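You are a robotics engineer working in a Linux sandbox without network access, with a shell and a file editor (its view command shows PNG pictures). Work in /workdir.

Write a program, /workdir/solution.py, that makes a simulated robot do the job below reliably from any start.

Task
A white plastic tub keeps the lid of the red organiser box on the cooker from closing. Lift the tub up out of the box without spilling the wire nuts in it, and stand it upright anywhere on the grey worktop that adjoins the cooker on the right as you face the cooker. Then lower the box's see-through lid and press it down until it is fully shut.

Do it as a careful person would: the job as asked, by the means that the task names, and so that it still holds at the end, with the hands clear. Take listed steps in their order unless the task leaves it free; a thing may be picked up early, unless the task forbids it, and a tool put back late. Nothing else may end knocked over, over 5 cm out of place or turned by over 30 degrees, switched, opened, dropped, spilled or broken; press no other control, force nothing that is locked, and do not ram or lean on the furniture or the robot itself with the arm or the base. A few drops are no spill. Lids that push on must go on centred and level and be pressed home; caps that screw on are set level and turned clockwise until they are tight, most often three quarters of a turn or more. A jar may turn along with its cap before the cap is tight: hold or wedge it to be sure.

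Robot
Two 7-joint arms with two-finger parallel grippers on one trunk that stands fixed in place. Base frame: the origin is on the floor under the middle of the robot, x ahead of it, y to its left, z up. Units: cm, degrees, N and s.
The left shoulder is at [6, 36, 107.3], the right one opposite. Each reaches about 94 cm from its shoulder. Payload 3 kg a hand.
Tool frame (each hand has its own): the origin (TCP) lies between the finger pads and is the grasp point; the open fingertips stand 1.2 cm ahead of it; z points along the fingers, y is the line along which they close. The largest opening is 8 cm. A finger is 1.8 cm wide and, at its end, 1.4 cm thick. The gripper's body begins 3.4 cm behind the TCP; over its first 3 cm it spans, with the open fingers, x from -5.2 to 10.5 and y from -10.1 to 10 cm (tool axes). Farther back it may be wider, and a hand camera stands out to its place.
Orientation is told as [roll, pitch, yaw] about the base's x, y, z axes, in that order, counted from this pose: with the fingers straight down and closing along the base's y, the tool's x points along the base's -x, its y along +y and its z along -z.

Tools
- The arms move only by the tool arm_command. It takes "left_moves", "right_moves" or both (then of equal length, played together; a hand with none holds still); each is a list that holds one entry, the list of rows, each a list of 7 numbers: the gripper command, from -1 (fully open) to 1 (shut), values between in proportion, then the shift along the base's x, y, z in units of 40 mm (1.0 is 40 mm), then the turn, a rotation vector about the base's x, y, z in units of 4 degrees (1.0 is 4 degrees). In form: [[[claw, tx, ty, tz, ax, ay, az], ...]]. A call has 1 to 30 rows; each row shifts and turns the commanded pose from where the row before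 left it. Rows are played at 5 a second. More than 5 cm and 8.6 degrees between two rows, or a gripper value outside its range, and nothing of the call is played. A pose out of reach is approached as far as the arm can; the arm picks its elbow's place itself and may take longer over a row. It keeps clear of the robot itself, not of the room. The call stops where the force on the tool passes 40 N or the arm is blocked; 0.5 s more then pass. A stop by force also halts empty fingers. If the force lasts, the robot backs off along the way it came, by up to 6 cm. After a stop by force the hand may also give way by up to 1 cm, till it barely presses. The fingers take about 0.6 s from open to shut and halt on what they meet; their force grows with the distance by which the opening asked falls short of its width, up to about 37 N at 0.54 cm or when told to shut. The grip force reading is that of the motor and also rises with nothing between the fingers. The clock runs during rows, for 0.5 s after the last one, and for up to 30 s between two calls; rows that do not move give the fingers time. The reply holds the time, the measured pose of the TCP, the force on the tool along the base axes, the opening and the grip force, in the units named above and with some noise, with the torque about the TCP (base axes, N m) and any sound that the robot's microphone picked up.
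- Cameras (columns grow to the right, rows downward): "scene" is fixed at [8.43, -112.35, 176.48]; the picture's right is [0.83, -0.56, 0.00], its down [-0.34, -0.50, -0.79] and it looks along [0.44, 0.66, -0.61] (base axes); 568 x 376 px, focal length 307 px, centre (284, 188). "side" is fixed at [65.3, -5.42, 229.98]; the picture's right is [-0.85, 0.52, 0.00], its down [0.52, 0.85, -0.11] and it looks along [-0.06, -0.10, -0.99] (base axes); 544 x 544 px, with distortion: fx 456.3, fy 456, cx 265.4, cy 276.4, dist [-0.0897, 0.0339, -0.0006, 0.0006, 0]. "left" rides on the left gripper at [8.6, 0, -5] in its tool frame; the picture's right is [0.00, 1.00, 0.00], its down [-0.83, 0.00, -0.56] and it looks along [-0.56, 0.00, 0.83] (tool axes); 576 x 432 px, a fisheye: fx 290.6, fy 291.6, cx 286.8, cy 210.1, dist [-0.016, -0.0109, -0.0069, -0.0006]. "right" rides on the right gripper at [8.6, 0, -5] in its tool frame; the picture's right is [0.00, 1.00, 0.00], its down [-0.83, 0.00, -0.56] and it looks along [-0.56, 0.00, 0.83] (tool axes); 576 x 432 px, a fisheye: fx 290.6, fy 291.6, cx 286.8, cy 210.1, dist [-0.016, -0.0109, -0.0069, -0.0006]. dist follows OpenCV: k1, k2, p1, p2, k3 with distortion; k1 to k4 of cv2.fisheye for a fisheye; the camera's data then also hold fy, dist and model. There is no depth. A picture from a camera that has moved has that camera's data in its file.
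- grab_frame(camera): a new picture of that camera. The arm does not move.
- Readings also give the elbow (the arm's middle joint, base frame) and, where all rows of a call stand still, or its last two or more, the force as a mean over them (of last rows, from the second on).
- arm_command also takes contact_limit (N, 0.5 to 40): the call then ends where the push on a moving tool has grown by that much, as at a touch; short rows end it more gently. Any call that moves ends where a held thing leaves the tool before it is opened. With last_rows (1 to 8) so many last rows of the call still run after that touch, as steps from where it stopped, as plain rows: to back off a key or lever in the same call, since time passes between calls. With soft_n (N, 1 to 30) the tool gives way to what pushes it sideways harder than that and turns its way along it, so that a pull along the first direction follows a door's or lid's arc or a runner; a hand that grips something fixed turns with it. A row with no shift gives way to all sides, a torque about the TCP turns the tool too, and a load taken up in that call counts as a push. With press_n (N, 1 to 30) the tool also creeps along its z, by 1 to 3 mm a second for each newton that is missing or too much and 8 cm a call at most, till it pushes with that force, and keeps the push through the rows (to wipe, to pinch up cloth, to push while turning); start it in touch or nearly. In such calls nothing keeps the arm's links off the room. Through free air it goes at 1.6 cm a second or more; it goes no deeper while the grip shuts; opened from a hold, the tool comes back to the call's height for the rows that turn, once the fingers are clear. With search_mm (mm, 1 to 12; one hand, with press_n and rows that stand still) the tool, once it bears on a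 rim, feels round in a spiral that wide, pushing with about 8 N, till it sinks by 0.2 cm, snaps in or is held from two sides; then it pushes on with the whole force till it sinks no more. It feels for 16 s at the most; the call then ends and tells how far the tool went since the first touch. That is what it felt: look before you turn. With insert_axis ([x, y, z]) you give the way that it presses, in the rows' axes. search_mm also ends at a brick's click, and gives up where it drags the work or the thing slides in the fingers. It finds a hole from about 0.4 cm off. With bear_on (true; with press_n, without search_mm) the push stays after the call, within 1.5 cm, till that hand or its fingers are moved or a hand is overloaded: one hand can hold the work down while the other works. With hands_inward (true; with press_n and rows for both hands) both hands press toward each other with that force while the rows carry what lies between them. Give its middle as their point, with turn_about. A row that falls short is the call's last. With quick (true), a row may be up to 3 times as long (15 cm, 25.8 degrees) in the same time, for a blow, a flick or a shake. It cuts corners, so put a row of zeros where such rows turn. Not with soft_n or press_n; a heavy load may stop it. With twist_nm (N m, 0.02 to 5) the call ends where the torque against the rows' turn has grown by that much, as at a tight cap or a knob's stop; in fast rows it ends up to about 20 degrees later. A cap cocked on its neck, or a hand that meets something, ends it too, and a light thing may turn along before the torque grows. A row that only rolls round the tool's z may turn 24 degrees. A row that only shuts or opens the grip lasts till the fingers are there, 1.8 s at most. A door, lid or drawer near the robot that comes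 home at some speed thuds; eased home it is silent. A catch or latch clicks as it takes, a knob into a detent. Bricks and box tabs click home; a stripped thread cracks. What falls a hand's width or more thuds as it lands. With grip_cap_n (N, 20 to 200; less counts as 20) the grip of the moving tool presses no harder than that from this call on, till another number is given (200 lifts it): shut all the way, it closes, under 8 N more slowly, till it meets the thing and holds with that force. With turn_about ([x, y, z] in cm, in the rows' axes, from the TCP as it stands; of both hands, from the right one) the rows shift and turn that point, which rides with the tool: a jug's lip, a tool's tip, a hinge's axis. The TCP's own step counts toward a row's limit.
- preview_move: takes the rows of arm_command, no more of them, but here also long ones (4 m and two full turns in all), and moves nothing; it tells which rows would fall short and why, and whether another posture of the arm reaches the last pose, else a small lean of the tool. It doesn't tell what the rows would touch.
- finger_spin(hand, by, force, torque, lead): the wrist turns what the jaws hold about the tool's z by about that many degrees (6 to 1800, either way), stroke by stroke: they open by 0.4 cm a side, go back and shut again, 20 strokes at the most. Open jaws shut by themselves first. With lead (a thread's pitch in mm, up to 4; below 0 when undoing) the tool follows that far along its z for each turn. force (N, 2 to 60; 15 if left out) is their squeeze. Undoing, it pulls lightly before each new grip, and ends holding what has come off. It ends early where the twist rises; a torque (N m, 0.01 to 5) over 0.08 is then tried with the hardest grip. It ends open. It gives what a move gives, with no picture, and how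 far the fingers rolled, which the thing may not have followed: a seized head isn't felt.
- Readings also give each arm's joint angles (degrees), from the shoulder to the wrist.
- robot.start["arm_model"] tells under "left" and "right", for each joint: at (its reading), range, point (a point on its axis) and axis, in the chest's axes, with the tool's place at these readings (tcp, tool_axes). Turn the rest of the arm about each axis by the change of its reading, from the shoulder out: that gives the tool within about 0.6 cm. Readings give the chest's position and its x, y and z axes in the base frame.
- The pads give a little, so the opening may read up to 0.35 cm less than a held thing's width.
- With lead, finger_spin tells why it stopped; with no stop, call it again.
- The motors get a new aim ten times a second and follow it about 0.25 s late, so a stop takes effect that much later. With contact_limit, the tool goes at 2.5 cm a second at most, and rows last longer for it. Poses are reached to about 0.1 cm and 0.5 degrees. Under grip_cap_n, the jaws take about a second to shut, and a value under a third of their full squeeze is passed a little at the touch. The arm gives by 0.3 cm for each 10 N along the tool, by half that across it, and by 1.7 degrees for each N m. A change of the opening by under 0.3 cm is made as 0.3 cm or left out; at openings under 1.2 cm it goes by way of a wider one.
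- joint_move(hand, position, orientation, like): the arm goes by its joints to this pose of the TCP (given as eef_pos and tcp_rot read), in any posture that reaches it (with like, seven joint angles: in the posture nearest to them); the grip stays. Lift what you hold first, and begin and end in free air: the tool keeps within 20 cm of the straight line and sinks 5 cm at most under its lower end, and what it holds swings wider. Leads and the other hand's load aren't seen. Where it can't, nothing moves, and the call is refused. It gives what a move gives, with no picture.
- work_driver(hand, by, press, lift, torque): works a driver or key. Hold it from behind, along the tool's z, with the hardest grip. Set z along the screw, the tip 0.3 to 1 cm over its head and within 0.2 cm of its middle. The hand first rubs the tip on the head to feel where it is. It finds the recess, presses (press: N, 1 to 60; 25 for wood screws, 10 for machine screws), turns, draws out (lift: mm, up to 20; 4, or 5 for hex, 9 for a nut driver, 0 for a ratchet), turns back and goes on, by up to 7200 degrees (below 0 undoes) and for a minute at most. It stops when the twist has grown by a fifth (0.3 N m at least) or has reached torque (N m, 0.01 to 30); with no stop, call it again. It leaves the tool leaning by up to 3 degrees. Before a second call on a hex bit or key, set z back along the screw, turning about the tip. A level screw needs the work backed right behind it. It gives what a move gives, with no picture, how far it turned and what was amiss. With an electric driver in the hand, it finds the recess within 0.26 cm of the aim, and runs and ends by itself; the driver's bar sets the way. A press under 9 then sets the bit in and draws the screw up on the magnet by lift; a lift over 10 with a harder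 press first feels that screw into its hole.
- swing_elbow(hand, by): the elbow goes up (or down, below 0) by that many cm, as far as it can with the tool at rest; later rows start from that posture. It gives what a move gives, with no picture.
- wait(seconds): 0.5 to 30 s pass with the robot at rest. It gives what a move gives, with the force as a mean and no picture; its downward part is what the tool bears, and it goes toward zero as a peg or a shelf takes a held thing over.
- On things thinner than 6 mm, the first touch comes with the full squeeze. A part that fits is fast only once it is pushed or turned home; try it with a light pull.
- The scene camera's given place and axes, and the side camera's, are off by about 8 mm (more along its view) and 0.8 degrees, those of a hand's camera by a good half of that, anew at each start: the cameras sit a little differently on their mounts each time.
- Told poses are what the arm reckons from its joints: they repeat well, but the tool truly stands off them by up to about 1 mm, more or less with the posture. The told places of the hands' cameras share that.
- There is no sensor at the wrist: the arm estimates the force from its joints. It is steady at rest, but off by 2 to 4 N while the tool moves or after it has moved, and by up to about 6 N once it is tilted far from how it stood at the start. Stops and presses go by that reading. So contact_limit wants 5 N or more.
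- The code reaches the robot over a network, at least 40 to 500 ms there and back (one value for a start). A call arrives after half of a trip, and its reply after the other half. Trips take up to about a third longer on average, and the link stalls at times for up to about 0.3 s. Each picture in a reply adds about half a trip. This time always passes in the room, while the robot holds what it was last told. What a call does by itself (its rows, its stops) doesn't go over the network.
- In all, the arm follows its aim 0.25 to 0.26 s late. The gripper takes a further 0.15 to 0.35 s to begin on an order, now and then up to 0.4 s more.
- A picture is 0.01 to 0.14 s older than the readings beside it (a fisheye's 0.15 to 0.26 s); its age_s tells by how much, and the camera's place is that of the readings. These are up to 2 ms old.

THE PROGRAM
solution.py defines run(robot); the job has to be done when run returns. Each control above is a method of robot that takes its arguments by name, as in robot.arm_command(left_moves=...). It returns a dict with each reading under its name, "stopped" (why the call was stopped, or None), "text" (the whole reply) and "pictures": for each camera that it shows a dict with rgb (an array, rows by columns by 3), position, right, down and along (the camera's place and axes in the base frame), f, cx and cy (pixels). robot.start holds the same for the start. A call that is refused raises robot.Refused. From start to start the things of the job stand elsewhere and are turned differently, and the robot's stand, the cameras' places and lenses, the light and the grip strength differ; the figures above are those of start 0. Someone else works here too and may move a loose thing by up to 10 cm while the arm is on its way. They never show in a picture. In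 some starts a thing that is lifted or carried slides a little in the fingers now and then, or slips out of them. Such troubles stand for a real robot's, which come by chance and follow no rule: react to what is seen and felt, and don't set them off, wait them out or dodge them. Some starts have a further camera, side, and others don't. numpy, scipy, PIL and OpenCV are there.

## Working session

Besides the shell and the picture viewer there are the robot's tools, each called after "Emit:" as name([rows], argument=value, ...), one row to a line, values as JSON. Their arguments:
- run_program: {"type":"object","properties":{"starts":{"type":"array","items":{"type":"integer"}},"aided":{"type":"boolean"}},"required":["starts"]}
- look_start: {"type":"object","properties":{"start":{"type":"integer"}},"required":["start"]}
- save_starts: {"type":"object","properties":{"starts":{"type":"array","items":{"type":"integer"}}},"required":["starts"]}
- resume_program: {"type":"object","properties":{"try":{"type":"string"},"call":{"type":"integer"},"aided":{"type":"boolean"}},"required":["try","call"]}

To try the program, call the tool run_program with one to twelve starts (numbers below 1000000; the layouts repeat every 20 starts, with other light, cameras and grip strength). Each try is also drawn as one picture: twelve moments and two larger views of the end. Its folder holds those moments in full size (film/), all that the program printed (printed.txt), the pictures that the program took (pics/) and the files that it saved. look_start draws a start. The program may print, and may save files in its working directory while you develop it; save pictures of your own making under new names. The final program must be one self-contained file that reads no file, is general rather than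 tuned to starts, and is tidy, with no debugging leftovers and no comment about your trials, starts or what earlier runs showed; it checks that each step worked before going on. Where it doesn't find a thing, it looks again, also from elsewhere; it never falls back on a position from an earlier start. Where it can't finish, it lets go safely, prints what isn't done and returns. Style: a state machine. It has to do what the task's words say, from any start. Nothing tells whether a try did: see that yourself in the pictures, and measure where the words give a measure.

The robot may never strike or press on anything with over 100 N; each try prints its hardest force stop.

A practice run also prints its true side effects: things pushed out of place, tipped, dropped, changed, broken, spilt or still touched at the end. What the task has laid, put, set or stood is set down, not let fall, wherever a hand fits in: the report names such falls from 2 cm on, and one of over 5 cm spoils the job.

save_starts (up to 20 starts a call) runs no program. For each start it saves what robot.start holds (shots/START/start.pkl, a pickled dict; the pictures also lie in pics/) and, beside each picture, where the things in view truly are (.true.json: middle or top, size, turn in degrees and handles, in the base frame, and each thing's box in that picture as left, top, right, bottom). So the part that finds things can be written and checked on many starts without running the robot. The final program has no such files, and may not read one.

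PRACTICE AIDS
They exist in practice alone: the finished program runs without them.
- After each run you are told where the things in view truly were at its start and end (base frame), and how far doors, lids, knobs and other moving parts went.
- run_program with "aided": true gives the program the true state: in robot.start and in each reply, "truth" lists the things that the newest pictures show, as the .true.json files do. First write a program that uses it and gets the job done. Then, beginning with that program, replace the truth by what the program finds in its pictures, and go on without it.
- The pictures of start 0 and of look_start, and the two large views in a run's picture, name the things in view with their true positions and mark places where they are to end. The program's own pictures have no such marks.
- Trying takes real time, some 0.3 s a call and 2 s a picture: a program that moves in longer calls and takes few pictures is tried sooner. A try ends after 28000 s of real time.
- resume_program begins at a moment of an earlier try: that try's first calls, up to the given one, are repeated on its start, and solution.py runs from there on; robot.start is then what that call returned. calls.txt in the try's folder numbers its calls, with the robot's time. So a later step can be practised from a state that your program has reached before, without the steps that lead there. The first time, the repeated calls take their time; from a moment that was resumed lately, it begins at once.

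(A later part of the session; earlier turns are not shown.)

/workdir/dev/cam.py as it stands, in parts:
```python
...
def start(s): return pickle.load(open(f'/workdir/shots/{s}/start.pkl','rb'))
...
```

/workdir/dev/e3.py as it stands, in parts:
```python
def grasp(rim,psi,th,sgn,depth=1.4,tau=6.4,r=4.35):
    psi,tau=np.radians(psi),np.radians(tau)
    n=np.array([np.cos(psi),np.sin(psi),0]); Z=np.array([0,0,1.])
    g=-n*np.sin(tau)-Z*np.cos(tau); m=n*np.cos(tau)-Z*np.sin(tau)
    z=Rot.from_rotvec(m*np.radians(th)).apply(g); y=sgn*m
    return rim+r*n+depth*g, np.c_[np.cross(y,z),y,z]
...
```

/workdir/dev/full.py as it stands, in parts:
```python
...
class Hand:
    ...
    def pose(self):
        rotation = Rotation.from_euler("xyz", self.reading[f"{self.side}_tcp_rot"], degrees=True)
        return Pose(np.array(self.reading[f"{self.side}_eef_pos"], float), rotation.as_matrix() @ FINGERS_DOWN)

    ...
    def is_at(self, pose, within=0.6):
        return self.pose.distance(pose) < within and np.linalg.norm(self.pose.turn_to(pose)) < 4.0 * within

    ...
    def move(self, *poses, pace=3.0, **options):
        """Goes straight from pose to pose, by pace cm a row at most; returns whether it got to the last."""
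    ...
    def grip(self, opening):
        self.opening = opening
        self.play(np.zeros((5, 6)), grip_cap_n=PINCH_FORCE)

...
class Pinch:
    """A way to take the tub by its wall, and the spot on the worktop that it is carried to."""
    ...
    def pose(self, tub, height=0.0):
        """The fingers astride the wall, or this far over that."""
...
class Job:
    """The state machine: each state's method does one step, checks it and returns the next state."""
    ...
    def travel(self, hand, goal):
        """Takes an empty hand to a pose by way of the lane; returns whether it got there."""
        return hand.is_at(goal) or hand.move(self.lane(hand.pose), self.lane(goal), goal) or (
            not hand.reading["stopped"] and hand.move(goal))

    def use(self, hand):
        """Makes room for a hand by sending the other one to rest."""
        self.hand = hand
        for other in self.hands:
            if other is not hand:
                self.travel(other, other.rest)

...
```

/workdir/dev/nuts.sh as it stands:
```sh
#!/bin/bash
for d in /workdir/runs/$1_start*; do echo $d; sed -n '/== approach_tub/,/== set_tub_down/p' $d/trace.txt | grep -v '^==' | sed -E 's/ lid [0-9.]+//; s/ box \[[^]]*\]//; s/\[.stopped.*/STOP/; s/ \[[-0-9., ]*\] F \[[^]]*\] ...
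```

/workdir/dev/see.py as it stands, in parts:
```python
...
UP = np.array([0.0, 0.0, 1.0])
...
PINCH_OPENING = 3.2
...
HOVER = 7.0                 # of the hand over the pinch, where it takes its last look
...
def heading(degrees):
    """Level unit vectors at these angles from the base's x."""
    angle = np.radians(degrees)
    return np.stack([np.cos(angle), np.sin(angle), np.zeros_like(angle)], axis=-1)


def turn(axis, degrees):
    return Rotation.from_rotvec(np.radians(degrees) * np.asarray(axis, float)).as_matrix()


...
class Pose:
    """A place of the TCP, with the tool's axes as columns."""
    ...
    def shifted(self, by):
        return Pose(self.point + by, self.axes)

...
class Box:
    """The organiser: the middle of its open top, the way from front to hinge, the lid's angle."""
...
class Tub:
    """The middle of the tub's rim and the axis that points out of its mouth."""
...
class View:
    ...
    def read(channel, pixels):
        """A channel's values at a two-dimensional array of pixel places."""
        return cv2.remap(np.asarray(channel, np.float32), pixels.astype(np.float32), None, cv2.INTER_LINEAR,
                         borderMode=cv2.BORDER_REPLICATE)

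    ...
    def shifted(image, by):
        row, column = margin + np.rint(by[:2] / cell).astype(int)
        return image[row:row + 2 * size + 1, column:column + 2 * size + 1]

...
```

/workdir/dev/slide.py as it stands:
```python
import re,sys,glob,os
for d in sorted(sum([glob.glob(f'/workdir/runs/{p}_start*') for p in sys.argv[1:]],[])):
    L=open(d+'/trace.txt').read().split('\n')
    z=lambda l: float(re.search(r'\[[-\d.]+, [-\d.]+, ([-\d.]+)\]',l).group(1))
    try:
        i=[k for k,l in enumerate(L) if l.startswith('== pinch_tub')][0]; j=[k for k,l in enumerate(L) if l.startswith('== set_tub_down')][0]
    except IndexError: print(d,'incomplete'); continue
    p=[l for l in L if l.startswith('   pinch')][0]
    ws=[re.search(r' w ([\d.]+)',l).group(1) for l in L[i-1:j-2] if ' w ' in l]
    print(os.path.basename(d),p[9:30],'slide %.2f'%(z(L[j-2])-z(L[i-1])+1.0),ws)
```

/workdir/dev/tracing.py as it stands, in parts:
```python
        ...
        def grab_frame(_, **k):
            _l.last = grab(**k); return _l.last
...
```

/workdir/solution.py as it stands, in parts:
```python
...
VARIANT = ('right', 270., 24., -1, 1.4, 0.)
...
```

Emit:
run_program(starts=[102,109,106], aided=true)

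```text
start 102: the program ran to its end; ended at 132 s after 41 calls; force stops 0; side effects: wire nut tipped; wire nut tipped; wire nut tipped; wire nut was pushed out of place; wire nut was pushed out of place; wire nut was pushed out of place; picture: runs/008_start102/film.png
truly, at the start (base frame, cm): empty mixing cup middle [63.0, 15.0, 97.2], turned 0.0 degrees; right worktop top [88.0, -60.0, 92.2], turned 0.0 degrees; screw organiser lid middle [77.2, 15.0, 110.0], turned to 72.0 degrees (shut 0.0, open 100.0)
truly, at the end (base frame, cm): empty mixing cup middle [72.8, -25.2, 96.2], turned -2.0 degrees; right worktop top [88.0, -60.0, 92.2], turned 0.0 degrees; screw organiser lid middle [68.7, 15.0, 98.2], turned to -0.0 degrees (shut 0.0, open 100.0)
truly, parts that move: screw organiser lid turns from 0 (shut) to 100 (open) degrees: 72 at the start, -0 to 72 on the way, -0 at the end; range front right knob turns from 180 (shut) to 0 (open) degrees: 180 at the start, 180 to 180 on the way, 180 at the end; range oven dial turns from 0 (shut) to 260 (open) degrees: 0 at the start, 0 to 0 on the way, 0 at the end; near base cabinet drawer slides from 0 (shut) to 360 (open) mm: 0 at the start, 0 to 0 on the way, 0 at the end
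Done: the tub stands on the worktop and the lid is shut.

start 109: the program ran to its end; ended at 122 s after 39 calls; force stops 0; side effects: none; picture: runs/008_start109/film.png
truly, at the start (base frame, cm): empty mixing cup middle [68.0, 30.0, 97.2], turned 0.0 degrees; right worktop top [93.0, -45.0, 92.2], turned 0.0 degrees; screw organiser lid middle [82.2, 30.0, 110.0], turned to 72.0 degrees (shut 0.0, open 100.0)
truly, at the end (base frame, cm): empty mixing cup middle [78.4, -9.1, 96.2], turned -2.0 degrees; right worktop top [93.0, -45.0, 92.2], turned 0.0 degrees; screw organiser lid middle [73.7, 30.0, 98.2], turned to -0.0 degrees (shut 0.0, open 100.0)
truly, parts that move: screw organiser lid turns from 0 (shut) to 100 (open) degrees: 72 at the start, -0 to 72 on the way, -0 at the end; range front right knob turns from 180 (shut) to 0 (open) degrees: 180 at the start, 180 to 180 on the way, 180 at the end; range oven dial turns from 0 (shut) to 260 (open) degrees: 0 at the start, 0 to 0 on the way, 0 at the end; near base cabinet drawer slides from 0 (shut) to 360 (open) mm: 0 at the start, 0 to 0 on the way, 0 at the end
Done: the tub stands on the worktop and the lid is shut.

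start 106: the program ran to its end; ended at 129 s after 41 calls; force stops 0; side effects: wire nut tipped; wire nut tipped; wire nut was pushed out of place; wire nut was pushed out of place; picture: runs/008_start106/film.png
truly, at the start (base frame, cm): empty mixing cup middle [64.3, 25.0, 97.2], turned 0.0 degrees; right worktop top [93.0, -50.0, 92.2], turned 0.0 degrees; screw organiser lid middle [78.5, 25.0, 110.0], turned to 71.9 degrees (shut 0.0, open 100.0)
truly, at the end (base frame, cm): empty mixing cup middle [78.8, -15.4, 96.2], turned -6.0 degrees; right worktop top [93.0, -50.0, 92.2], turned 0.0 degrees; screw organiser lid middle [70.0, 25.0, 98.2], turned to -0.0 degrees (shut 0.0, open 100.0)
truly, parts that move: screw organiser lid turns from 0 (shut) to 100 (open) degrees: 71.9 at the start, -0 to 71.9 on the way, -0 at the end; range oven dial turns from 0 (shut) to 260 (open) degrees: 0 at the start, 0 to 0 on the way, 0 at the end; near base cabinet drawer slides from 0 (shut) to 360 (open) mm: 0 at the start, 0 to 0 on the way, 0 at the end; range front right knob turns from 180 (shut) to 0 (open) degrees: 180 at the start, 180 to 180 on the way, 180 at the end; range back right knob turns from 180 (shut) to 0 (open) degrees: 180 at the start, 180 to 180 on the way, 180 at the end; range back left knob turns from 180 (shut) to 0 (open) degrees: 180 at the start, 180 to 180 on the way, 180 at the end
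Done: the tub stands on the worktop and the lid is shut.
```

```bash
cd /workdir/dev; ./nuts.sh 008; python slide.py 008
```

```text
/workdir/runs/008_start102
   pinch right 180.0 0.0 1 [72.8, -25.3, 92.5]
   38.7 r 5  [58.74, 14.94, 99.89] w 0.46  cup [63.0, 14.9, 97.2] 0 n[-1.3, -1.1, -2.4]/0 n[-1.3, 1.3, -2.4]/0 n[1.1, -1.1, -2.4]/0 n[1.1, 1.3, -2.4]/0 
   42.5 r 8 12 [58.75, 14.94, 106.81] w 0.46  cup [63.0, 14.9, 104.0] 1 n[-0.5, -1.2, -2.4]/1 n[-0.7, 1.3, -3.0]/98 n[1.9, 0.7, -3.0]/98 n[2.0, -0.8, -3.0]/98 
   53.0 r 25 12 [58.75, -8.84, 106.8] w 0.46  cup [63.0, -8.9, 104.0] 1 n[-0.6, -1.1, -2.4]/1 n[-0.8, 1.3, -3.0]/97 n[1.8, 0.8, -3.0]/98 n[2.0, -0.8, -3.0]/97 
   55.8 r 6 12 [58.82, -8.8, 102.22] w 0.46  cup [63.1, -8.9, 99.4] 1 n[-0.6, -1.1, -2.4]/1 n[-0.8, 1.3, -3.0]/97 n[1.8, 0.8, -3.0]/98 n[2.0, -0.7, -3.0]/97 
   64.3 r 21 12 [68.61, -25.24, 102.03] w 0.46  cup [72.8, -25.3, 99.2] 1 n[-0.6, -1.2, -2.4]/1 n[-0.8, 1.3, -3.0]/97 n[1.8, 0.7, -3.0]/98 n[2.0, -0.8, -3.0]/97 
   70.2 r 38 5 [68.62, -25.19, 99.06] w 0.46  cup [72.8, -25.2, 96.3] 1 n[-0.5, -1.2, -2.5]/1 n[-0.7, 1.2, -3.1]/97 n[1.9, 0.7, -3.1]/98 n[2.0, -0.8, -3.1]/97 STOP
   73.8 r 5  [68.61, -25.19, 99.07] w 3.16  cup [72.8, -25.2, 96.2] 0 n[-0.5, -1.2, -2.4]/0 n[-0.8, 1.2, -3.0]/97 n[1.8, 0.7, -3.0]/97 n[2.0, -0.8, -3.0]/97 
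   76.1 r 8  [68.56, -25.17, 106.07] w 3.16  cup [72.8, -25.2, 96.2] 0 n[-0.5, -1.2, -2.4]/0 n[-0.8, 1.2, -3.0]/97 n[1.8, 0.7, -3.0]/97 n[2.0, -0.8, -3.0]/97 
/workdir/runs/008_start106
   pinch right 270.0 24.0 -1 [77.5, -14.9, 92.6]
   38.4 r 5  [64.32, 20.88, 99.85] w 0.37  cup [64.4, 25.0, 97.2] 0 n[-1.3, -1.2, -2.4]/0 n[1.2, -1.2, -2.4]/0 n[1.2, 1.1, -2.4]/0 
   42.1 r 9 12 [64.3, 20.88, 106.89] w 0.37  cup [64.6, 25.0, 104.2] 3 n[-1.2, -0.5, -2.5]/3 n[1.2, -0.5, -2.4]/3 n[0.2, 1.6, -3.1]/97 
   52.7 r 26 12 [64.25, -3.38, 106.89] w 0.33  cup [64.7, 0.8, 104.1] 7 n[1.3, -0.5, -2.3]/7 n[-1.2, -0.6, -2.5]/7 n[0.3, 1.5, -3.0]/96 
   55.5 r 6 12 [64.38, -3.44, 102.31] w 0.3  cup [65.2, 0.8, 99.6] 13 n[1.2, -0.5, -2.2]/13 n[-1.2, -0.6, -2.8]/13 n[0.3, 1.5, -3.0]/97 
   64.5 r 22 12 [77.66, -19.18, 102.02] w 0.3  cup [78.5, -15.0, 99.4] 13 n[1.2, -0.5, -2.2]/13 n[-1.3, -0.6, -2.8]/13 n[0.2, 1.5, -3.1]/97 
   69.5 r 37 5 [77.65, -19.19, 99.6] w 0.3  cup [78.5, -15.0, 97.0] 13 n[1.2, -0.5, -2.2]/13 n[-1.3, -0.6, -2.8]/13 n[0.3, 1.5, -3.1]/97 STOP
   73.1 r 5  [77.65, -19.22, 99.58] w 3.18  cup [78.8, -15.4, 96.2] 0 n[-2.0, -0.6, -2.4]/0 n[0.6, -0.4, -2.4]/0 n[-0.4, 1.8, -3.0]/97 
   75.4 r 8  [77.64, -19.23, 106.55] w 3.18  cup [78.8, -15.4, 96.2] 0 n[-2.0, -0.6, -2.4]/0 n[0.6, -0.4, -2.4]/0 n[-0.4, 1.8, -3.0]/97 
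/workdir/runs/008_start109
   pinch left 105.0 -24.0 1 [77.9, -9.4, 92.5]
   32.4 l 5  [66.71, 34.08, 99.75] w 0.46  cup [67.9, 30.1, 97.3] 1 n[1.2, 1.2, -2.5]/1 n[1.2, -1.2, -2.4]/1 
   36.2 l 8 12 [66.68, 34.05, 106.7] w 0.46  cup [67.9, 30.1, 104.2] 1 n[1.3, 1.2, -2.4]/1 n[1.2, -1.2, -2.4]/1 
   46.7 l 26 12 [66.73, 10.03, 106.7] w 0.46  cup [68.0, 6.1, 104.2] 1 n[1.2, 1.2, -2.4]/1 n[1.2, -1.2, -2.4]/1 
   49.5 l 6 12 [66.68, 9.95, 102.04] w 0.46  cup [67.9, 6.0, 99.5] 1 n[1.3, 1.2, -2.4]/1 n[1.2, -1.2, -2.4]/1 
   57.7 l 20 12 [76.67, -5.22, 102.02] w 0.42  cup [78.1, -9.1, 99.5] 4 n[1.3, 1.2, -2.3]/4 n[1.2, -1.2, -2.4]/4 
   63.7 l 39 5 [76.71, -5.23, 98.93] w 0.42  cup [78.1, -9.1, 96.4] 4 n[1.4, 1.1, -2.3]/4 n[1.2, -1.3, -2.3]/4 STOP
   67.6 l 5  [76.69, -5.21, 98.91] w 3.21  cup [78.4, -9.1, 96.2] 0 n[1.2, 1.2, -2.4]/0 n[1.2, -1.3, -2.4]/0 
   70.2 l 9  [76.69, -5.22, 105.82] w 3.21  cup [78.4, -9.1, 96.2] 0 n[1.2, 1.2, -2.4]/0 n[1.2, -1.3, -2.4]/0 
008_start102 right 180.0 0.0 1 [72 slide 0.18 ['0.46', '0.46', '0.46', '0.46', '0.46', '0.46', '0.46']
008_start106 right 270.0 24.0 -1 [ slide 0.73 ['0.37', '0.37', '0.33', '0.3', '0.3', '0.3', '0.3']
008_start109 left 105.0 -24.0 1 [7 slide 0.16 ['0.46', '0.46', '0.46', '0.46', '0.42', '0.42', '0.42']
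```

```bash
cd /workdir/dev; sed -i 's/^PINCH_FORCE = 200/PINCH_FORCE = 20/' see.py
for d in ../runs/004_start*; do echo -n "$(basename $d) "; grep -E '^(shut|down)' $d/printed.txt | sed -E 's/.*\[[-0-9.]+, [-0-9.]+, ([-0-9.]+)\] Fz.* w ([0-9.]+) .*cup \(\[[^]]*\], ([0-9]+)\).*/\1 w\2 tilt\3/' | tr '\n' ' '; echo; done
cat > exp.py <<'EOF'


# ---- experiment: one pinch variant, ordinary carry across the box and back
def run(robot):
    global PINCH_DEPTH
    side, azimuth, lean, flip, PINCH_DEPTH, pretilt = VARIANT
    job = Job(robot)
    out = open('exp.txt', 'w')
    def things(hand):
        T = hand.reading['truth']; c = [t for t in T if 'cup' in t['name']][0]; p = np.array(c['centre'])
        nuts = [(np.array(t['centre']) - p, t['tilt']) for t in T if 'nut' in t['name'] and np.linalg.norm((np.array(t['centre']) - p)[:2]) < 4.5 and abs(t['centre'][2] - p[2]) < 4]
        return p, c['tilt'], nuts
    c = np.array([t for t in robot.start['truth'] if 'cup' in t['name']][0]['centre'])
    job.box = Box(c + [5.85, 0, 0.1], 0.0, 72.0); tub = Tub(c + 4 * UP, UP)
    hand = job.hands[side == 'right']; job.use(hand); hand.opening = PINCH_OPENING
    pinch = Pinch(hand, azimuth, lean, flip, None)
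    job.travel(hand, pinch.pose(tub, HOVER + 6)); robot.grab_frame(camera=side)
    hand.move(pinch.pose(tub, HOVER)); hand.move(pinch.pose(tub), pace=0.5, contact_limit=6)
    print(VARIANT, 'at', hand.is_at(pinch.pose(tub)), file=out)
    hand.grip(0.0); grasp = hand.pose; last = None
    def note(tag):
        nonlocal last
        p, tilt, nuts = things(hand); rel = p - hand.pose.point
        state = np.concatenate([rel, *[n for n, _ in nuts]])
        if last is None or len(state) != len(last) or np.abs(state - last).max() > 0.15:
            print(tag, hand.reading['time'], 'w', hand.width, 'rel', rel.round(1), 'tilt', tilt, *[f'{n[0]:.1f},{n[1]:.1f}' + ('X' if t > 45 else '') for n, t in nuts], file=out, flush=True)
            last = state
    note('shut')
    tipped = Pose(grasp.point, turn(np.cross(UP, heading(azimuth)), pretilt) @ grasp.axes)
    hand.move(grasp.shifted(7 * UP), pace=1.0); note('up')
    if pretilt:
        hand.move(tipped.shifted(7 * UP), pace=0.5); note('tilt')
    for y in (-8, -16, -24, -16, -8, 0) * 2:
        if not hand.holds: break
        hand.move(tipped.shifted([0, y, 7]), pace=0.6); note(f'y{y}')
    print('end', hand.holds, hand.reading['time'], file=out, flush=True)
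EOF
cat > mkexp.sh <<'EOF'
#!/bin/bash
cd /workdir/dev; cat see.py act.py > full.py; (cat full.py; echo "VARIANT = $1"; cat exp.py) > ../solution.py
EOF
chmod +x mkexp.sh; ./mkexp.sh "('right', 270., 24., -1, 1.4, 0.)"
```

```text
004_start20 99.86 w0.47 tilt1 98.86 w0.47 tilt1 
004_start22 99.83 w0.47 tilt1 98.8 w0.47 tilt1 
004_start24 99.83 w0.46 tilt0 98.81 w0.46 tilt0 
004_start25 99.81 w0.46 tilt0 98.84 w0.46 tilt1 
004_start28 99.85 w0.47 tilt0 98.84 w0.47 tilt1 
004_start31 99.83 w0.45 tilt1 98.83 w0.45 tilt1 
004_start32 99.85 w0.47 tilt0 98.82 w0.47 tilt1 
004_start35 99.83 w0.46 tilt1 98.85 w0.46 tilt1 
```

Emit:
run_program(starts=[102,107,106,43], aided=true)

```text
start 102: the program ran to its end; ended at 64 s after 19 calls; force stops 0; side effects: wire nut tipped; wire nut tipped; wire nut was pushed out of place; wire nut was pushed out of place; tint cup is still touched; picture: runs/009_start102/film.png
truly, at the start (base frame, cm): empty mixing cup middle [63.0, 15.0, 97.2], turned 0.0 degrees; right worktop top [88.0, -60.0, 92.2], turned 0.0 degrees; screw organiser lid middle [77.2, 15.0, 110.0], turned to 72.0 degrees (shut 0.0, open 100.0)
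truly, at the end (base frame, cm): empty mixing cup middle [63.9, 14.7, 104.1], turned -2.0 degrees; right worktop top [88.0, -60.0, 92.2], turned 0.0 degrees; screw organiser lid middle [77.2, 15.0, 110.0], turned to 72.0 degrees (shut 0.0, open 100.0); wire nut middle [64.9, 13.6, 101.9], turned 4.0 degrees; wire nut middle [62.2, 14.1, 101.3], turned -2.0 degrees; wire nut middle [64.6, 15.8, 101.2], turned 0.0 degrees; wire nut middle [63.0, 16.0, 100.8], turned 27.0 degrees; wire nut middle [65.1, 5.4, 94.4], turned -93.0 degrees; wire nut middle [60.7, 5.5, 94.4], turned -95.0 degrees; screw organiser middle [68.7, 15.0, 95.2], turned -90.0 degrees; wire nut middle [65.4, 0.6, 94.4], turned -94.0 degrees; cabinet knob middle [72.9, 5.1, 94.5], turned -87.0 degrees; wire nut middle [60.9, 0.5, 94.4], turned -93.0 degrees; cabinet knob middle [72.7, 1.0, 94.5], turned -88.0 degrees; old hinge middle [75.2, 13.0, 93.7], turned -93.0 degrees; wire nut middle [65.5, 24.5, 94.4], turned -85.0 degrees
truly, parts that move: screw organiser lid turns from 0 (shut) to 100 (open) degrees: 72 at the start, 72 to 72 on the way, 72 at the end; range oven dial turns from 0 (shut) to 260 (open) degrees: 0 at the start, 0 to 0 on the way, 0 at the end

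start 107: the program ran to its end; ended at 62 s after 19 calls; force stops 0; side effects: tint cup is still touched; picture: runs/009_start107/film.png
truly, at the start (base frame, cm): empty mixing cup middle [64.7, 20.0, 97.2], turned 0.0 degrees; right worktop top [93.0, -55.0, 92.2], turned 0.0 degrees; screw organiser lid middle [78.9, 20.0, 110.0], turned to 71.9 degrees (shut 0.0, open 100.0)
truly, at the end (base frame, cm): empty mixing cup middle [65.2, 19.8, 104.3], turned -1.0 degrees; right worktop top [93.0, -55.0, 92.2], turned 0.0 degrees; screw organiser lid middle [78.9, 20.0, 110.0], turned to 71.9 degrees (shut 0.0, open 100.0); wire nut middle [66.7, 18.6, 102.0], turned -1.0 degrees; wire nut middle [66.7, 21.0, 102.0], turned -1.0 degrees; wire nut middle [62.4, 10.5, 94.4], turned -95.0 degrees; wire nut middle [66.8, 10.4, 94.4], turned -93.0 degrees; screw organiser middle [70.4, 20.0, 95.2], turned -90.0 degrees; wire nut middle [62.6, 5.5, 94.4], turned -93.0 degrees; wire nut middle [67.1, 5.6, 94.4], turned -94.0 degrees; cabinet knob middle [74.6, 10.1, 94.5], turned -87.0 degrees; cabinet knob middle [74.4, 6.0, 94.5], turned -88.0 degrees; old hinge middle [76.9, 18.0, 93.7], turned -93.0 degrees; wire nut middle [67.2, 29.5, 94.4], turned -85.0 degrees; wire nut middle [62.3, 29.6, 94.4], turned -89.0 degrees; old hinge middle [76.6, 22.2, 93.7], turned -88.0 degrees
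truly, parts that move: screw organiser lid turns from 0 (shut) to 100 (open) degrees: 71.9 at the start, 71.9 to 71.9 on the way, 71.9 at the end; range oven dial turns from 0 (shut) to 260 (open) degrees: 0 at the start, 0 to 0 on the way, 0 at the end

start 106: the program ran to its end; ended at 63 s after 19 calls; force stops 0; side effects: tint cup is still touched; picture: runs/009_start106/film.png
truly, at the start (base frame, cm): empty mixing cup middle [64.3, 25.0, 97.2], turned 0.0 degrees; right worktop top [93.0, -50.0, 92.2], turned 0.0 degrees; screw organiser lid middle [78.5, 25.0, 110.0], turned to 71.9 degrees (shut 0.0, open 100.0)
truly, at the end (base frame, cm): empty mixing cup middle [64.6, 24.9, 104.1], turned -2.0 degrees; right worktop top [93.0, -50.0, 92.2], turned 0.0 degrees; screw organiser lid middle [78.5, 25.0, 110.0], turned to 71.9 degrees (shut 0.0, open 100.0); wire nut middle [63.4, 23.7, 101.6], turned -2.0 degrees; wire nut middle [65.9, 23.7, 101.7], turned -2.0 degrees; wire nut middle [65.9, 26.0, 101.7], turned -2.0 degrees; wire nut middle [66.4, 15.4, 94.4], turned -93.0 degrees; wire nut middle [62.0, 15.5, 94.4], turned -95.0 degrees; screw organiser middle [70.0, 25.0, 95.2], turned -90.0 degrees; wire nut middle [62.2, 10.5, 94.4], turned -93.0 degrees; wire nut middle [66.7, 10.6, 94.4], turned -94.0 degrees; cabinet knob middle [74.2, 15.1, 94.5], turned -87.0 degrees; cabinet knob middle [74.0, 11.0, 94.5], turned -88.0 degrees; old hinge middle [76.5, 23.0, 93.7], turned -93.0 degrees; wire nut middle [66.8, 34.5, 94.4], turned -85.0 degrees; wire nut middle [61.9, 34.6, 94.4], turned -89.0 degrees
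truly, parts that move: screw organiser lid turns from 0 (shut) to 100 (open) degrees: 71.9 at the start, 71.9 to 71.9 on the way, 71.9 at the end; range oven dial turns from 0 (shut) to 260 (open) degrees: 0 at the start, 0 to 0 on the way, 0 at the end

start 43: the program ran to its end; ended at 66 s after 19 calls; force stops 0; side effects: tint cup is still touched; picture: runs/009_start43/film.png
truly, at the start (base frame, cm): empty mixing cup middle [65.4, 25.0, 97.2], turned 0.0 degrees; right worktop top [93.0, -50.0, 92.2], turned 0.0 degrees; screw organiser lid middle [79.6, 25.0, 110.0], turned to 71.9 degrees (shut 0.0, open 100.0)
truly, at the end (base frame, cm): empty mixing cup middle [65.5, 24.9, 104.1], turned -1.0 degrees; right worktop top [93.0, -50.0, 92.2], turned 0.0 degrees; screw organiser lid middle [79.6, 25.0, 110.0], turned to 71.9 degrees (shut 0.0, open 100.0); wire nut middle [66.8, 26.0, 101.7], turned -1.0 degrees; wire nut middle [63.1, 15.5, 94.4], turned -95.0 degrees; wire nut middle [67.5, 15.4, 94.4], turned -93.0 degrees; screw organiser middle [71.2, 25.0, 95.2], turned -90.0 degrees; wire nut middle [63.3, 10.5, 94.4], turned -93.0 degrees; wire nut middle [67.8, 10.6, 94.4], turned -94.0 degrees; cabinet knob middle [75.3, 15.1, 94.5], turned -87.0 degrees; cabinet knob middle [75.1, 11.0, 94.5], turned -88.0 degrees; old hinge middle [77.6, 23.0, 93.7], turned -93.0 degrees; wire nut middle [67.9, 34.5, 94.4], turned -85.0 degrees; wire nut middle [63.0, 34.6, 94.4], turned -89.0 degrees; old hinge middle [77.3, 27.2, 93.7], turned -88.0 degrees; cabinet knob middle [79.6, 15.5, 94.5], turned -89.0 degrees
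truly, parts that move: screw organiser lid turns from 0 (shut) to 100 (open) degrees: 71.9 at the start, 71.9 to 71.9 on the way, 71.9 at the end; range oven dial turns from 0 (shut) to 260 (open) degrees: 0 at the start, 0 to 0 on the way, 0 at the end
```

```bash
cd /workdir/runs; tail -n 20 009_start*/exp.txt
```

```text
==> 009_start102/exp.txt <==
('right', 270.0, 24.0, -1, 1.4, 0.0) at True
shut 16.6 w 0.38 rel [ 0.3  4.  -2.6] tilt 0 1.1,-1.2 -1.3,-1.1 -1.2,1.3 1.2,1.2
up 19.1 w 0.38 rel [ 0.3  4.  -2.7] tilt 2 0.9,-1.1 -1.6,-0.5 0.7,1.1X -0.9,1.4X
y-8 23.1 w 0.35 rel [ 0.5  4.  -2.7] tilt 6 1.0,-1.1 -1.7,-0.5 0.7,1.1X -0.9,1.4X
y-24 30.6 w 0.3 rel [ 0.7  3.9 -2.7] tilt 10 1.1,-1.1 -1.6,-0.6 0.7,1.1X -0.9,1.4X
y-8 60.4 w 0.3 rel [ 0.8  4.  -2.7] tilt 12 1.0,-1.0 -1.7,-0.5 0.7,1.1X -0.9,1.3X
end True 64.1

==> 009_start106/exp.txt <==
('right', 270.0, 24.0, -1, 1.4, 0.0) at True
shut 16.1 w 0.37 rel [ 0.1  4.1 -2.6] tilt 0 -1.3,-1.2 1.2,-1.2 -1.2,1.2 1.2,1.2
y-16 48.1 w 0.33 rel [ 0.3  4.1 -2.6] tilt 2 -1.2,-1.2 1.3,-1.2 -1.2,1.2 1.3,1.2
end True 62.8

==> 009_start107/exp.txt <==
('right', 270.0, 24.0, -1, 1.4, 0.0) at True
shut 16.4 w 0.34 rel [ 0.1  4.2 -2.6] tilt 0 1.2,-1.2 -1.2,1.2 1.2,1.2
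y-16 25.9 w 0.31 rel [ 0.4  4.1 -2.5] tilt 7 1.5,-1.1 -0.9,1.2 1.6,1.2
end True 61.6

==> 009_start43/exp.txt <==
('right', 270.0, 24.0, -1, 1.4, 0.0) at True
shut 17.2 w 0.35 rel [ 0.1  4.2 -2.7] tilt 0 -1.2,-1.2 1.2,-1.3 -1.1,1.2 1.3,1.1
end True 65.6
```

```bash
cd /workdir/dev; python - <<'EOF'
s=open('exp.py').read()
s=s.replace('''    hand.move(grasp.shifted(7 * UP), pace=1.0); note('up')
    if pretilt:
        hand.move(tipped.shifted(7 * UP), pace=0.5); note('tilt')
    for y in (-8, -16, -24, -16, -8, 0) * 2:
        if not hand.holds: break
        hand.move(tipped.shifted([0, y, 7]), pace=0.6); note(f'y{y}')
    print('end', hand.holds, hand.reading['time'], file=out, flush=True)
''','''    if pretilt:
        edge = tub.foot + 3.5 * heading(azimuth); R = turn(np.cross(UP, heading(azimuth)), pretilt)
        tipped = Pose(edge + R @ (grasp.point - edge), R @ grasp.axes)
        hand.move(tipped.shifted(0.1 * UP), pace=0.4); note('tilt')
    hand.move(tipped.shifted(7 * UP), pace=1.0); note('up')
    for y in (-8, -16, -24, -32, -40):
        if not hand.holds: break
        hand.move(tipped.shifted([0, y, 7]), pace=0.5); note(f'y{y}')
    print('end', hand.holds, hand.reading['time'], hand.reading[side + '_grip_force'], file=out, flush=True)
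    hand.move(hand.pose.shifted([0, -20, 0]))
''')
s=s.replace("'w', hand.width,","'w', hand.width, 'gf', hand.reading[side + '_grip_force'],")
open('exp.py','w').write(s)
EOF
./mkexp.sh "('right', 180., 0., 1, 1.4, 12.)"
```

```text
(no output)
```

Emit:
run_program(starts=[102], aided=true)

```text
start 102: the program ran to its end; ended at 46 s after 14 calls; force stops 0; side effects: wire nut tipped; wire nut tipped; wire nut tipped; wire nut tipped; wire nut was pushed out of place; wire nut was pushed out of place; picture: runs/010_start102/film.png
truly, at the start (base frame, cm): empty mixing cup middle [63.0, 15.0, 97.2], turned 0.0 degrees; right worktop top [88.0, -60.0, 92.2], turned 0.0 degrees; screw organiser lid middle [77.2, 15.0, 110.0], turned to 72.0 degrees (shut 0.0, open 100.0)
truly, at the end (base frame, cm): empty mixing cup middle [62.0, -45.0, 104.7], turned 0.0 degrees; right worktop top [88.0, -60.0, 92.2], turned 0.0 degrees; screw organiser lid middle [77.2, 15.0, 110.0], turned to 72.0 degrees (shut 0.0, open 100.0); wire nut middle [59.9, -44.7, 101.6], turned 49.0 degrees; wire nut middle [60.8, -46.1, 101.3], turned -141.0 degrees; wire nut middle [62.8, -43.9, 101.8], turned 129.0 degrees; wire nut middle [63.2, -46.4, 101.9], turned 137.0 degrees; near base cabinet drawer middle [81.2, -39.8, 77.2], slid to 0.0 (shut 0.0, open 36.0)
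truly, parts that move: screw organiser lid turns from 0 (shut) to 100 (open) degrees: 72 at the start, 72 to 72 on the way, 72 at the end; range front right knob turns from 180 (shut) to 0 (open) degrees: 180 at the start, 180 to 180 on the way, 180 at the end; range oven dial turns from 0 (shut) to 260 (open) degrees: 0 at the start, 0 to 0 on the way, 0 at the end; near base cabinet drawer slides from 0 (shut) to 360 (open) mm: 0 at the start, 0 to 0 on the way, 0 at the end
```

```bash
cd /workdir/runs; cat 010_start*/exp.txt; cd ../dev; ./mkexp.sh "('right', 225., 0., -1, 2.4, 0.)"
```

```text
('right', 180.0, 0.0, 1, 1.4, 12.0) at True
shut 17.2 w 0.46 gf 23.9 rel [ 4.2 -0.1 -2.6] tilt 0 -1.2,-1.2 -1.2,1.2 1.2,-1.2 1.2,1.2
tilt 19.7 w 0.46 gf 24.5 rel [ 4.7 -0.1 -1.6] tilt 12 -0.7,-1.2 -0.7,1.2 1.6,1.2 1.6,-1.2
up 22.1 w 0.46 gf 23.8 rel [ 4.8 -0.1 -1.8] tilt 13 -1.9,1.1X -1.3,-1.1X 0.8,1.2X 1.1,-1.4X
y-8 26.4 w 0.46 gf 25.0 rel [ 4.7 -0.1 -1.9] tilt 12 -2.1,0.3X -1.3,-1.0X 0.8,1.2X 1.1,-1.4X
end True 43.3 23.7
```

Emit:
run_program(starts=[102], aided=true)

```text
start 102: the program ran to its end; ended at 43 s after 13 calls; force stops 0; side effects: tint cup is still touched; picture: runs/011_start102/film.png
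truly, at the start (base frame, cm): empty mixing cup middle [63.0, 15.0, 97.2], turned 0.0 degrees; right worktop top [88.0, -60.0, 92.2], turned 0.0 degrees; screw organiser lid middle [77.2, 15.0, 110.0], turned to 72.0 degrees (shut 0.0, open 100.0)
truly, at the end (base frame, cm): empty mixing cup middle [63.0, -45.1, 104.3], turned 2.0 degrees; right worktop top [88.0, -60.0, 92.2], turned 0.0 degrees; screw organiser lid middle [77.2, 15.0, 110.0], turned to 72.0 degrees (shut 0.0, open 100.0); wire nut middle [62.0, -46.4, 101.8], turned 3.0 degrees; wire nut middle [61.8, -44.1, 101.7], turned 2.0 degrees; wire nut middle [64.3, -46.3, 101.9], turned 3.0 degrees; wire nut middle [64.2, -44.0, 101.9], turned 2.0 degrees; near base cabinet drawer middle [81.2, -39.8, 77.2], slid to 0.0 (shut 0.0, open 36.0)
truly, parts that move: screw organiser lid turns from 0 (shut) to 100 (open) degrees: 72 at the start, 72 to 72 on the way, 72 at the end; range front right knob turns from 180 (shut) to 0 (open) degrees: 180 at the start, 180 to 180 on the way, 180 at the end; range oven dial turns from 0 (shut) to 260 (open) degrees: 0 at the start, 0 to 0 on the way, 0 at the end; near base cabinet drawer slides from 0 (shut) to 360 (open) mm: 0 at the start, 0 to 0 on the way, 0 at the end
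```

```bash
cd /workdir/runs; cat 011_start*/exp.txt
```

```text
('right', 225.0, 0.0, -1, 2.4, 0.0) at True
shut 16.5 w 0.41 gf 23.9 rel [ 3.   2.8 -1.5] tilt 1 -1.2,-1.2 -1.2,1.2 1.2,-1.2 1.2,1.2
end True 40.1 23.9
```

```bash
cd /workdir/dev; sed -i 's/> 0.15:/> 0.11:/' exp.py; sed -i "s/^    print('end', hand.holds.*/    last = None; note('end')/" exp.py; ./mkexp.sh "('right', 225., 8., -1, 2.3, 0.)"
```

```text
(no output)
```

Emit:
run_program(starts=[102,102,107], aided=true)

```text
start 102: the program ran to its end; ended at 43 s after 13 calls; force stops 0; side effects: tint cup is still touched; picture: runs/012_start102/film.png
truly, at the start (base frame, cm): empty mixing cup middle [63.0, 15.0, 97.2], turned 0.0 degrees; right worktop top [88.0, -60.0, 92.2], turned 0.0 degrees; screw organiser lid middle [77.2, 15.0, 110.0], turned to 72.0 degrees (shut 0.0, open 100.0)
truly, at the end (base frame, cm): empty mixing cup middle [63.0, -45.1, 104.3], turned 2.0 degrees; right worktop top [88.0, -60.0, 92.2], turned 0.0 degrees; screw organiser lid middle [77.2, 15.0, 110.0], turned to 72.0 degrees (shut 0.0, open 100.0); wire nut middle [61.9, -46.4, 101.8], turned 2.0 degrees; wire nut middle [61.8, -44.1, 101.7], turned 2.0 degrees; wire nut middle [64.4, -46.3, 102.0], turned 2.0 degrees; wire nut middle [64.2, -44.0, 101.9], turned 1.0 degrees; near base cabinet drawer middle [81.2, -39.8, 77.2], slid to 0.0 (shut 0.0, open 36.0)
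truly, parts that move: screw organiser lid turns from 0 (shut) to 100 (open) degrees: 72 at the start, 72 to 72 on the way, 72 at the end; range front right knob turns from 180 (shut) to 0 (open) degrees: 180 at the start, 180 to 180 on the way, 180 at the end; range oven dial turns from 0 (shut) to 260 (open) degrees: 0 at the start, 0 to 0 on the way, 0 at the end; near base cabinet drawer slides from 0 (shut) to 360 (open) mm: 0 at the start, 0 to 0 on the way, 0 at the end

start 107: the program ran to its end; ended at 42 s after 13 calls; force stops 0; side effects: tint cup is still touched; picture: runs/012_start107/film.png
truly, at the start (base frame, cm): empty mixing cup middle [64.7, 20.0, 97.2], turned 0.0 degrees; right worktop top [93.0, -55.0, 92.2], turned 0.0 degrees; screw organiser lid middle [78.9, 20.0, 110.0], turned to 71.9 degrees (shut 0.0, open 100.0)
truly, at the end (base frame, cm): empty mixing cup middle [64.7, -40.1, 104.2], turned 4.0 degrees; right worktop top [93.0, -55.0, 92.2], turned 0.0 degrees; screw organiser lid middle [78.9, 20.0, 110.0], turned to 71.9 degrees (shut 0.0, open 100.0); wire nut middle [66.0, -41.2, 101.9], turned 5.0 degrees; wire nut middle [65.8, -38.8, 101.8], turned 4.0 degrees; near base cabinet drawer middle [86.2, -34.8, 77.2], slid to 0.0 (shut 0.0, open 36.0)
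truly, parts that move: screw organiser lid turns from 0 (shut) to 100 (open) degrees: 71.9 at the start, 71.9 to 71.9 on the way, 71.9 at the end; range front right knob turns from 180 (shut) to 0 (open) degrees: 180 at the start, 180 to 180 on the way, 180 at the end; range oven dial turns from 0 (shut) to 260 (open) degrees: 0 at the start, 0 to 0 on the way, 0 at the end; near base cabinet drawer slides from 0 (shut) to 360 (open) mm: 0 at the start, 0 to 0 on the way, 0 at the end
```

```bash
cd /workdir/runs; ls -d 012* 013* 2>/dev/null; cat 012_start*/exp.txt
```

```text
012_start102
012_start107
('right', 225.0, 8.0, -1, 2.3, 0.0) at True
shut 16.3 w 0.43 gf 23.4 rel [ 2.9  2.8 -1.7] tilt 1 -1.2,-1.2 1.2,-1.2 -1.2,1.2 1.2,1.2
y-8 23.1 w 0.35 gf 24.2 rel [ 3.   2.7 -1.7] tilt 4 -1.1,-1.3 -1.2,1.1 1.4,-1.2 1.2,1.2
end 40.5 w 0.35 gf 24.1 rel [ 3.   2.6 -1.8] tilt 4 -1.1,-1.3 -1.2,1.1 1.3,-1.1 1.2,1.2
('right', 225.0, 8.0, -1, 2.3, 0.0) at True
shut 16.4 w 0.42 gf 19.4 rel [ 2.9  2.8 -1.6] tilt 0 -1.2,-1.1 -1.2,1.3 1.2,-1.1 1.2,1.3
y-32 35.5 w 0.34 gf 17.7 rel [ 2.9  2.8 -1.6] tilt 2 -1.1,-1.3 -1.2,1.2 1.3,-1.2 1.2,1.2
end 39.7 w 0.34 gf 17.8 rel [ 2.9  2.8 -1.7] tilt 2 -1.1,-1.2 -1.2,1.2 1.3,-1.1 1.2,1.3
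```

```bash
cd /workdir/dev; ./mkexp.sh "('right', 225., 0., -1, 1.4, 0.)"
```

```text
(no output)
```

Emit:
run_program(starts=[102], aided=true)

```text
start 102: the program ran to its end; ended at 43 s after 13 calls; force stops 0; side effects: wire nut tipped; wire nut tipped; wire nut tipped; wire nut was pushed out of place; wire nut was pushed out of place; wire nut was pushed out of place; picture: runs/013_start102/film.png
truly, at the start (base frame, cm): empty mixing cup middle [63.0, 15.0, 97.2], turned 0.0 degrees; right worktop top [88.0, -60.0, 92.2], turned 0.0 degrees; screw organiser lid middle [77.2, 15.0, 110.0], turned to 72.0 degrees (shut 0.0, open 100.0)
truly, at the end (base frame, cm): empty mixing cup middle [62.9, -45.1, 104.1], turned 0.0 degrees; right worktop top [88.0, -60.0, 92.2], turned 0.0 degrees; screw organiser lid middle [77.2, 15.0, 110.0], turned to 72.0 degrees (shut 0.0, open 100.0); wire nut middle [61.5, -46.4, 101.7], turned 5.0 degrees; wire nut middle [64.3, -46.2, 101.0], turned -43.0 degrees; wire nut middle [62.0, -43.7, 101.1], turned -45.0 degrees; wire nut middle [64.4, -43.6, 101.1], turned -59.0 degrees; near base cabinet drawer middle [81.2, -39.8, 77.2], slid to 0.0 (shut 0.0, open 36.0)
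truly, parts that move: screw organiser lid turns from 0 (shut) to 100 (open) degrees: 72 at the start, 72 to 72 on the way, 72 at the end; range front right knob turns from 180 (shut) to 0 (open) degrees: 180 at the start, 180 to 180 on the way, 180 at the end; range oven dial turns from 0 (shut) to 260 (open) degrees: 0 at the start, 0 to 0 on the way, 0 at the end; near base cabinet drawer slides from 0 (shut) to 360 (open) mm: 0 at the start, 0 to 0 on the way, 0 at the end
```

```bash
cd /workdir/dev; ./mkexp.sh "('right', 180., 0., 1, 2.1, 0.)"
```

```text
(no output)
```

Emit:
run_program(starts=[102], aided=true)

```text
start 102: the program ran to its end; ended at 44 s after 13 calls; force stops 0; side effects: wire nut tipped; wire nut tipped; wire nut tipped; wire nut was pushed out of place; wire nut was pushed out of place; wire nut was pushed out of place; picture: runs/014_start102/film.png
truly, at the start (base frame, cm): empty mixing cup middle [63.0, 15.0, 97.2], turned 0.0 degrees; right worktop top [88.0, -60.0, 92.2], turned 0.0 degrees; screw organiser lid middle [77.2, 15.0, 110.0], turned to 72.0 degrees (shut 0.0, open 100.0)
truly, at the end (base frame, cm): empty mixing cup middle [62.9, -45.1, 104.1], turned -3.0 degrees; right worktop top [88.0, -60.0, 92.2], turned 0.0 degrees; screw organiser lid middle [77.2, 15.0, 110.0], turned to 72.0 degrees (shut 0.0, open 100.0); wire nut middle [62.7, -46.2, 101.7], turned -20.0 degrees; wire nut middle [62.5, -43.7, 101.1], turned -124.0 degrees; wire nut middle [64.3, -44.9, 101.1], turned 132.0 degrees; wire nut middle [64.6, -46.7, 101.1], turned -72.0 degrees; near base cabinet drawer middle [81.2, -39.8, 77.2], slid to 0.0 (shut 0.0, open 36.0)
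truly, parts that move: screw organiser lid turns from 0 (shut) to 100 (open) degrees: 72 at the start, 72 to 72 on the way, 72 at the end; range front right knob turns from 180 (shut) to 0 (open) degrees: 180 at the start, 180 to 180 on the way, 180 at the end; range oven dial turns from 0 (shut) to 260 (open) degrees: 0 at the start, 0 to 0 on the way, 0 at the end; near base cabinet drawer slides from 0 (shut) to 360 (open) mm: 0 at the start, 0 to 0 on the way, 0 at the end
```

```bash
cd /workdir/dev; ./mkexp.sh "('right', 270., 20., -1, 2.0, 0.)"
```

```text
(no output)
```

Emit:
run_program(starts=[102], aided=true)

```text
start 102: the program ran to its end; ended at 44 s after 13 calls; force stops 0; side effects: wire nut tipped; wire nut was pushed out of place; tint cup is still touched; picture: runs/015_start102/film.png
truly, at the start (base frame, cm): empty mixing cup middle [63.0, 15.0, 97.2], turned 0.0 degrees; right worktop top [88.0, -60.0, 92.2], turned 0.0 degrees; screw organiser lid middle [77.2, 15.0, 110.0], turned to 72.0 degrees (shut 0.0, open 100.0)
truly, at the end (base frame, cm): empty mixing cup middle [63.3, -45.1, 104.0], turned -3.0 degrees; right worktop top [88.0, -60.0, 92.2], turned 0.0 degrees; screw organiser lid middle [77.2, 15.0, 110.0], turned to 72.0 degrees (shut 0.0, open 100.0); wire nut middle [64.4, -45.6, 101.6], turned 16.0 degrees; wire nut middle [61.7, -44.7, 101.5], turned 22.0 degrees; wire nut middle [64.0, -43.3, 100.9], turned 17.0 degrees; wire nut middle [62.3, -42.7, 101.5], turned 35.0 degrees; near base cabinet drawer middle [81.2, -39.8, 77.2], slid to 0.0 (shut 0.0, open 36.0)
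truly, parts that move: screw organiser lid turns from 0 (shut) to 100 (open) degrees: 72 at the start, 72 to 72 on the way, 72 at the end; range oven dial turns from 0 (shut) to 260 (open) degrees: 0 at the start, 0 to 0 on the way, 0 at the end; near base cabinet drawer slides from 0 (shut) to 360 (open) mm: 0 at the start, 0 to 0 on the way, 0 at the end
```

```bash
cd /workdir/runs; cat 01[345]_start*/exp.txt
```

```text
('right', 225.0, 0.0, -1, 1.4, 0.0) at True
shut 16.5 w 0.43 gf 23.9 rel [ 3.   2.9 -2.6] tilt 0 -1.3,-1.2 1.1,-1.2 -1.3,1.2 1.1,1.2
up 19.5 w 0.41 gf 24.4 rel [ 2.9  2.9 -2.8] tilt 1 -1.3,-1.3 1.4,-1.2X -0.8,1.3X 1.6,1.4X
end 40.3 w 0.41 gf 24.1 rel [ 2.9  2.9 -2.8] tilt 1 -1.4,-1.3 1.4,-1.2X -0.9,1.3X 1.5,1.4X
('right', 180.0, 0.0, 1, 2.1, 0.0) at True
shut 17.0 w 0.46 gf 23.9 rel [ 4.2 -0.1 -1.8] tilt 1 -1.3,-1.2 -1.2,1.3 1.2,-1.3 1.4,1.1
up 20.0 w 0.46 gf 24.5 rel [ 4.1 -0.1 -2. ] tilt 1 -0.2,-1.1 -0.4,1.4X 1.4,0.2X 1.7,-1.6X
y-24 32.8 w 0.46 gf 23.8 rel [ 4.2 -0.1 -2.1] tilt 1 -0.3,-1.0 -0.5,1.5X 1.3,0.2X 1.6,-1.6X
end 41.2 w 0.46 gf 24.6 rel [ 4.1 -0.1 -2. ] tilt 1 -0.3,-1.0 -0.5,1.5X 1.3,0.2X 1.6,-1.6X
('right', 270.0, 20.0, -1, 2.0, 0.0) at True
shut 16.6 w 0.38 gf 23.9 rel [ 0.2  3.9 -2. ] tilt 0 1.1,-1.2 -1.3,-1.0 1.3,1.2 -1.2,1.4
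up 19.6 w 0.35 gf 24.4 rel [ 0.3  4.  -2.3] tilt 3 1.1,-0.6 -1.6,0.3 0.7,1.7X -1.0,2.3
y-16 28.3 w 0.35 gf 24.1 rel [ 0.2  3.9 -2.2] tilt 3 1.1,-0.4 -1.6,0.4 0.7,1.9X -1.0,2.4
end 41.1 w 0.35 gf 24.6 rel [ 0.3  3.9 -2.3] tilt 3 1.1,-0.5 -1.6,0.3 0.6,1.8X -1.0,2.3
```

```bash
cd /workdir/dev; sed -i 's/hand.opening = PINCH_OPENING$/hand.opening = 2.4/; s/for y in (-8, -16, -24, -32, -40):/for y in (-8, -16, -24, -32):/; s/    hand.move(hand.pose.shifted(\[0, -20, 0\]))/    hand.move(hand.pose.shifted([0, -8, 0]))/' exp.py; ./mkexp.sh "('right', 225., 0., -1, 2.0, 0.)"
```

```text
(no output)
```

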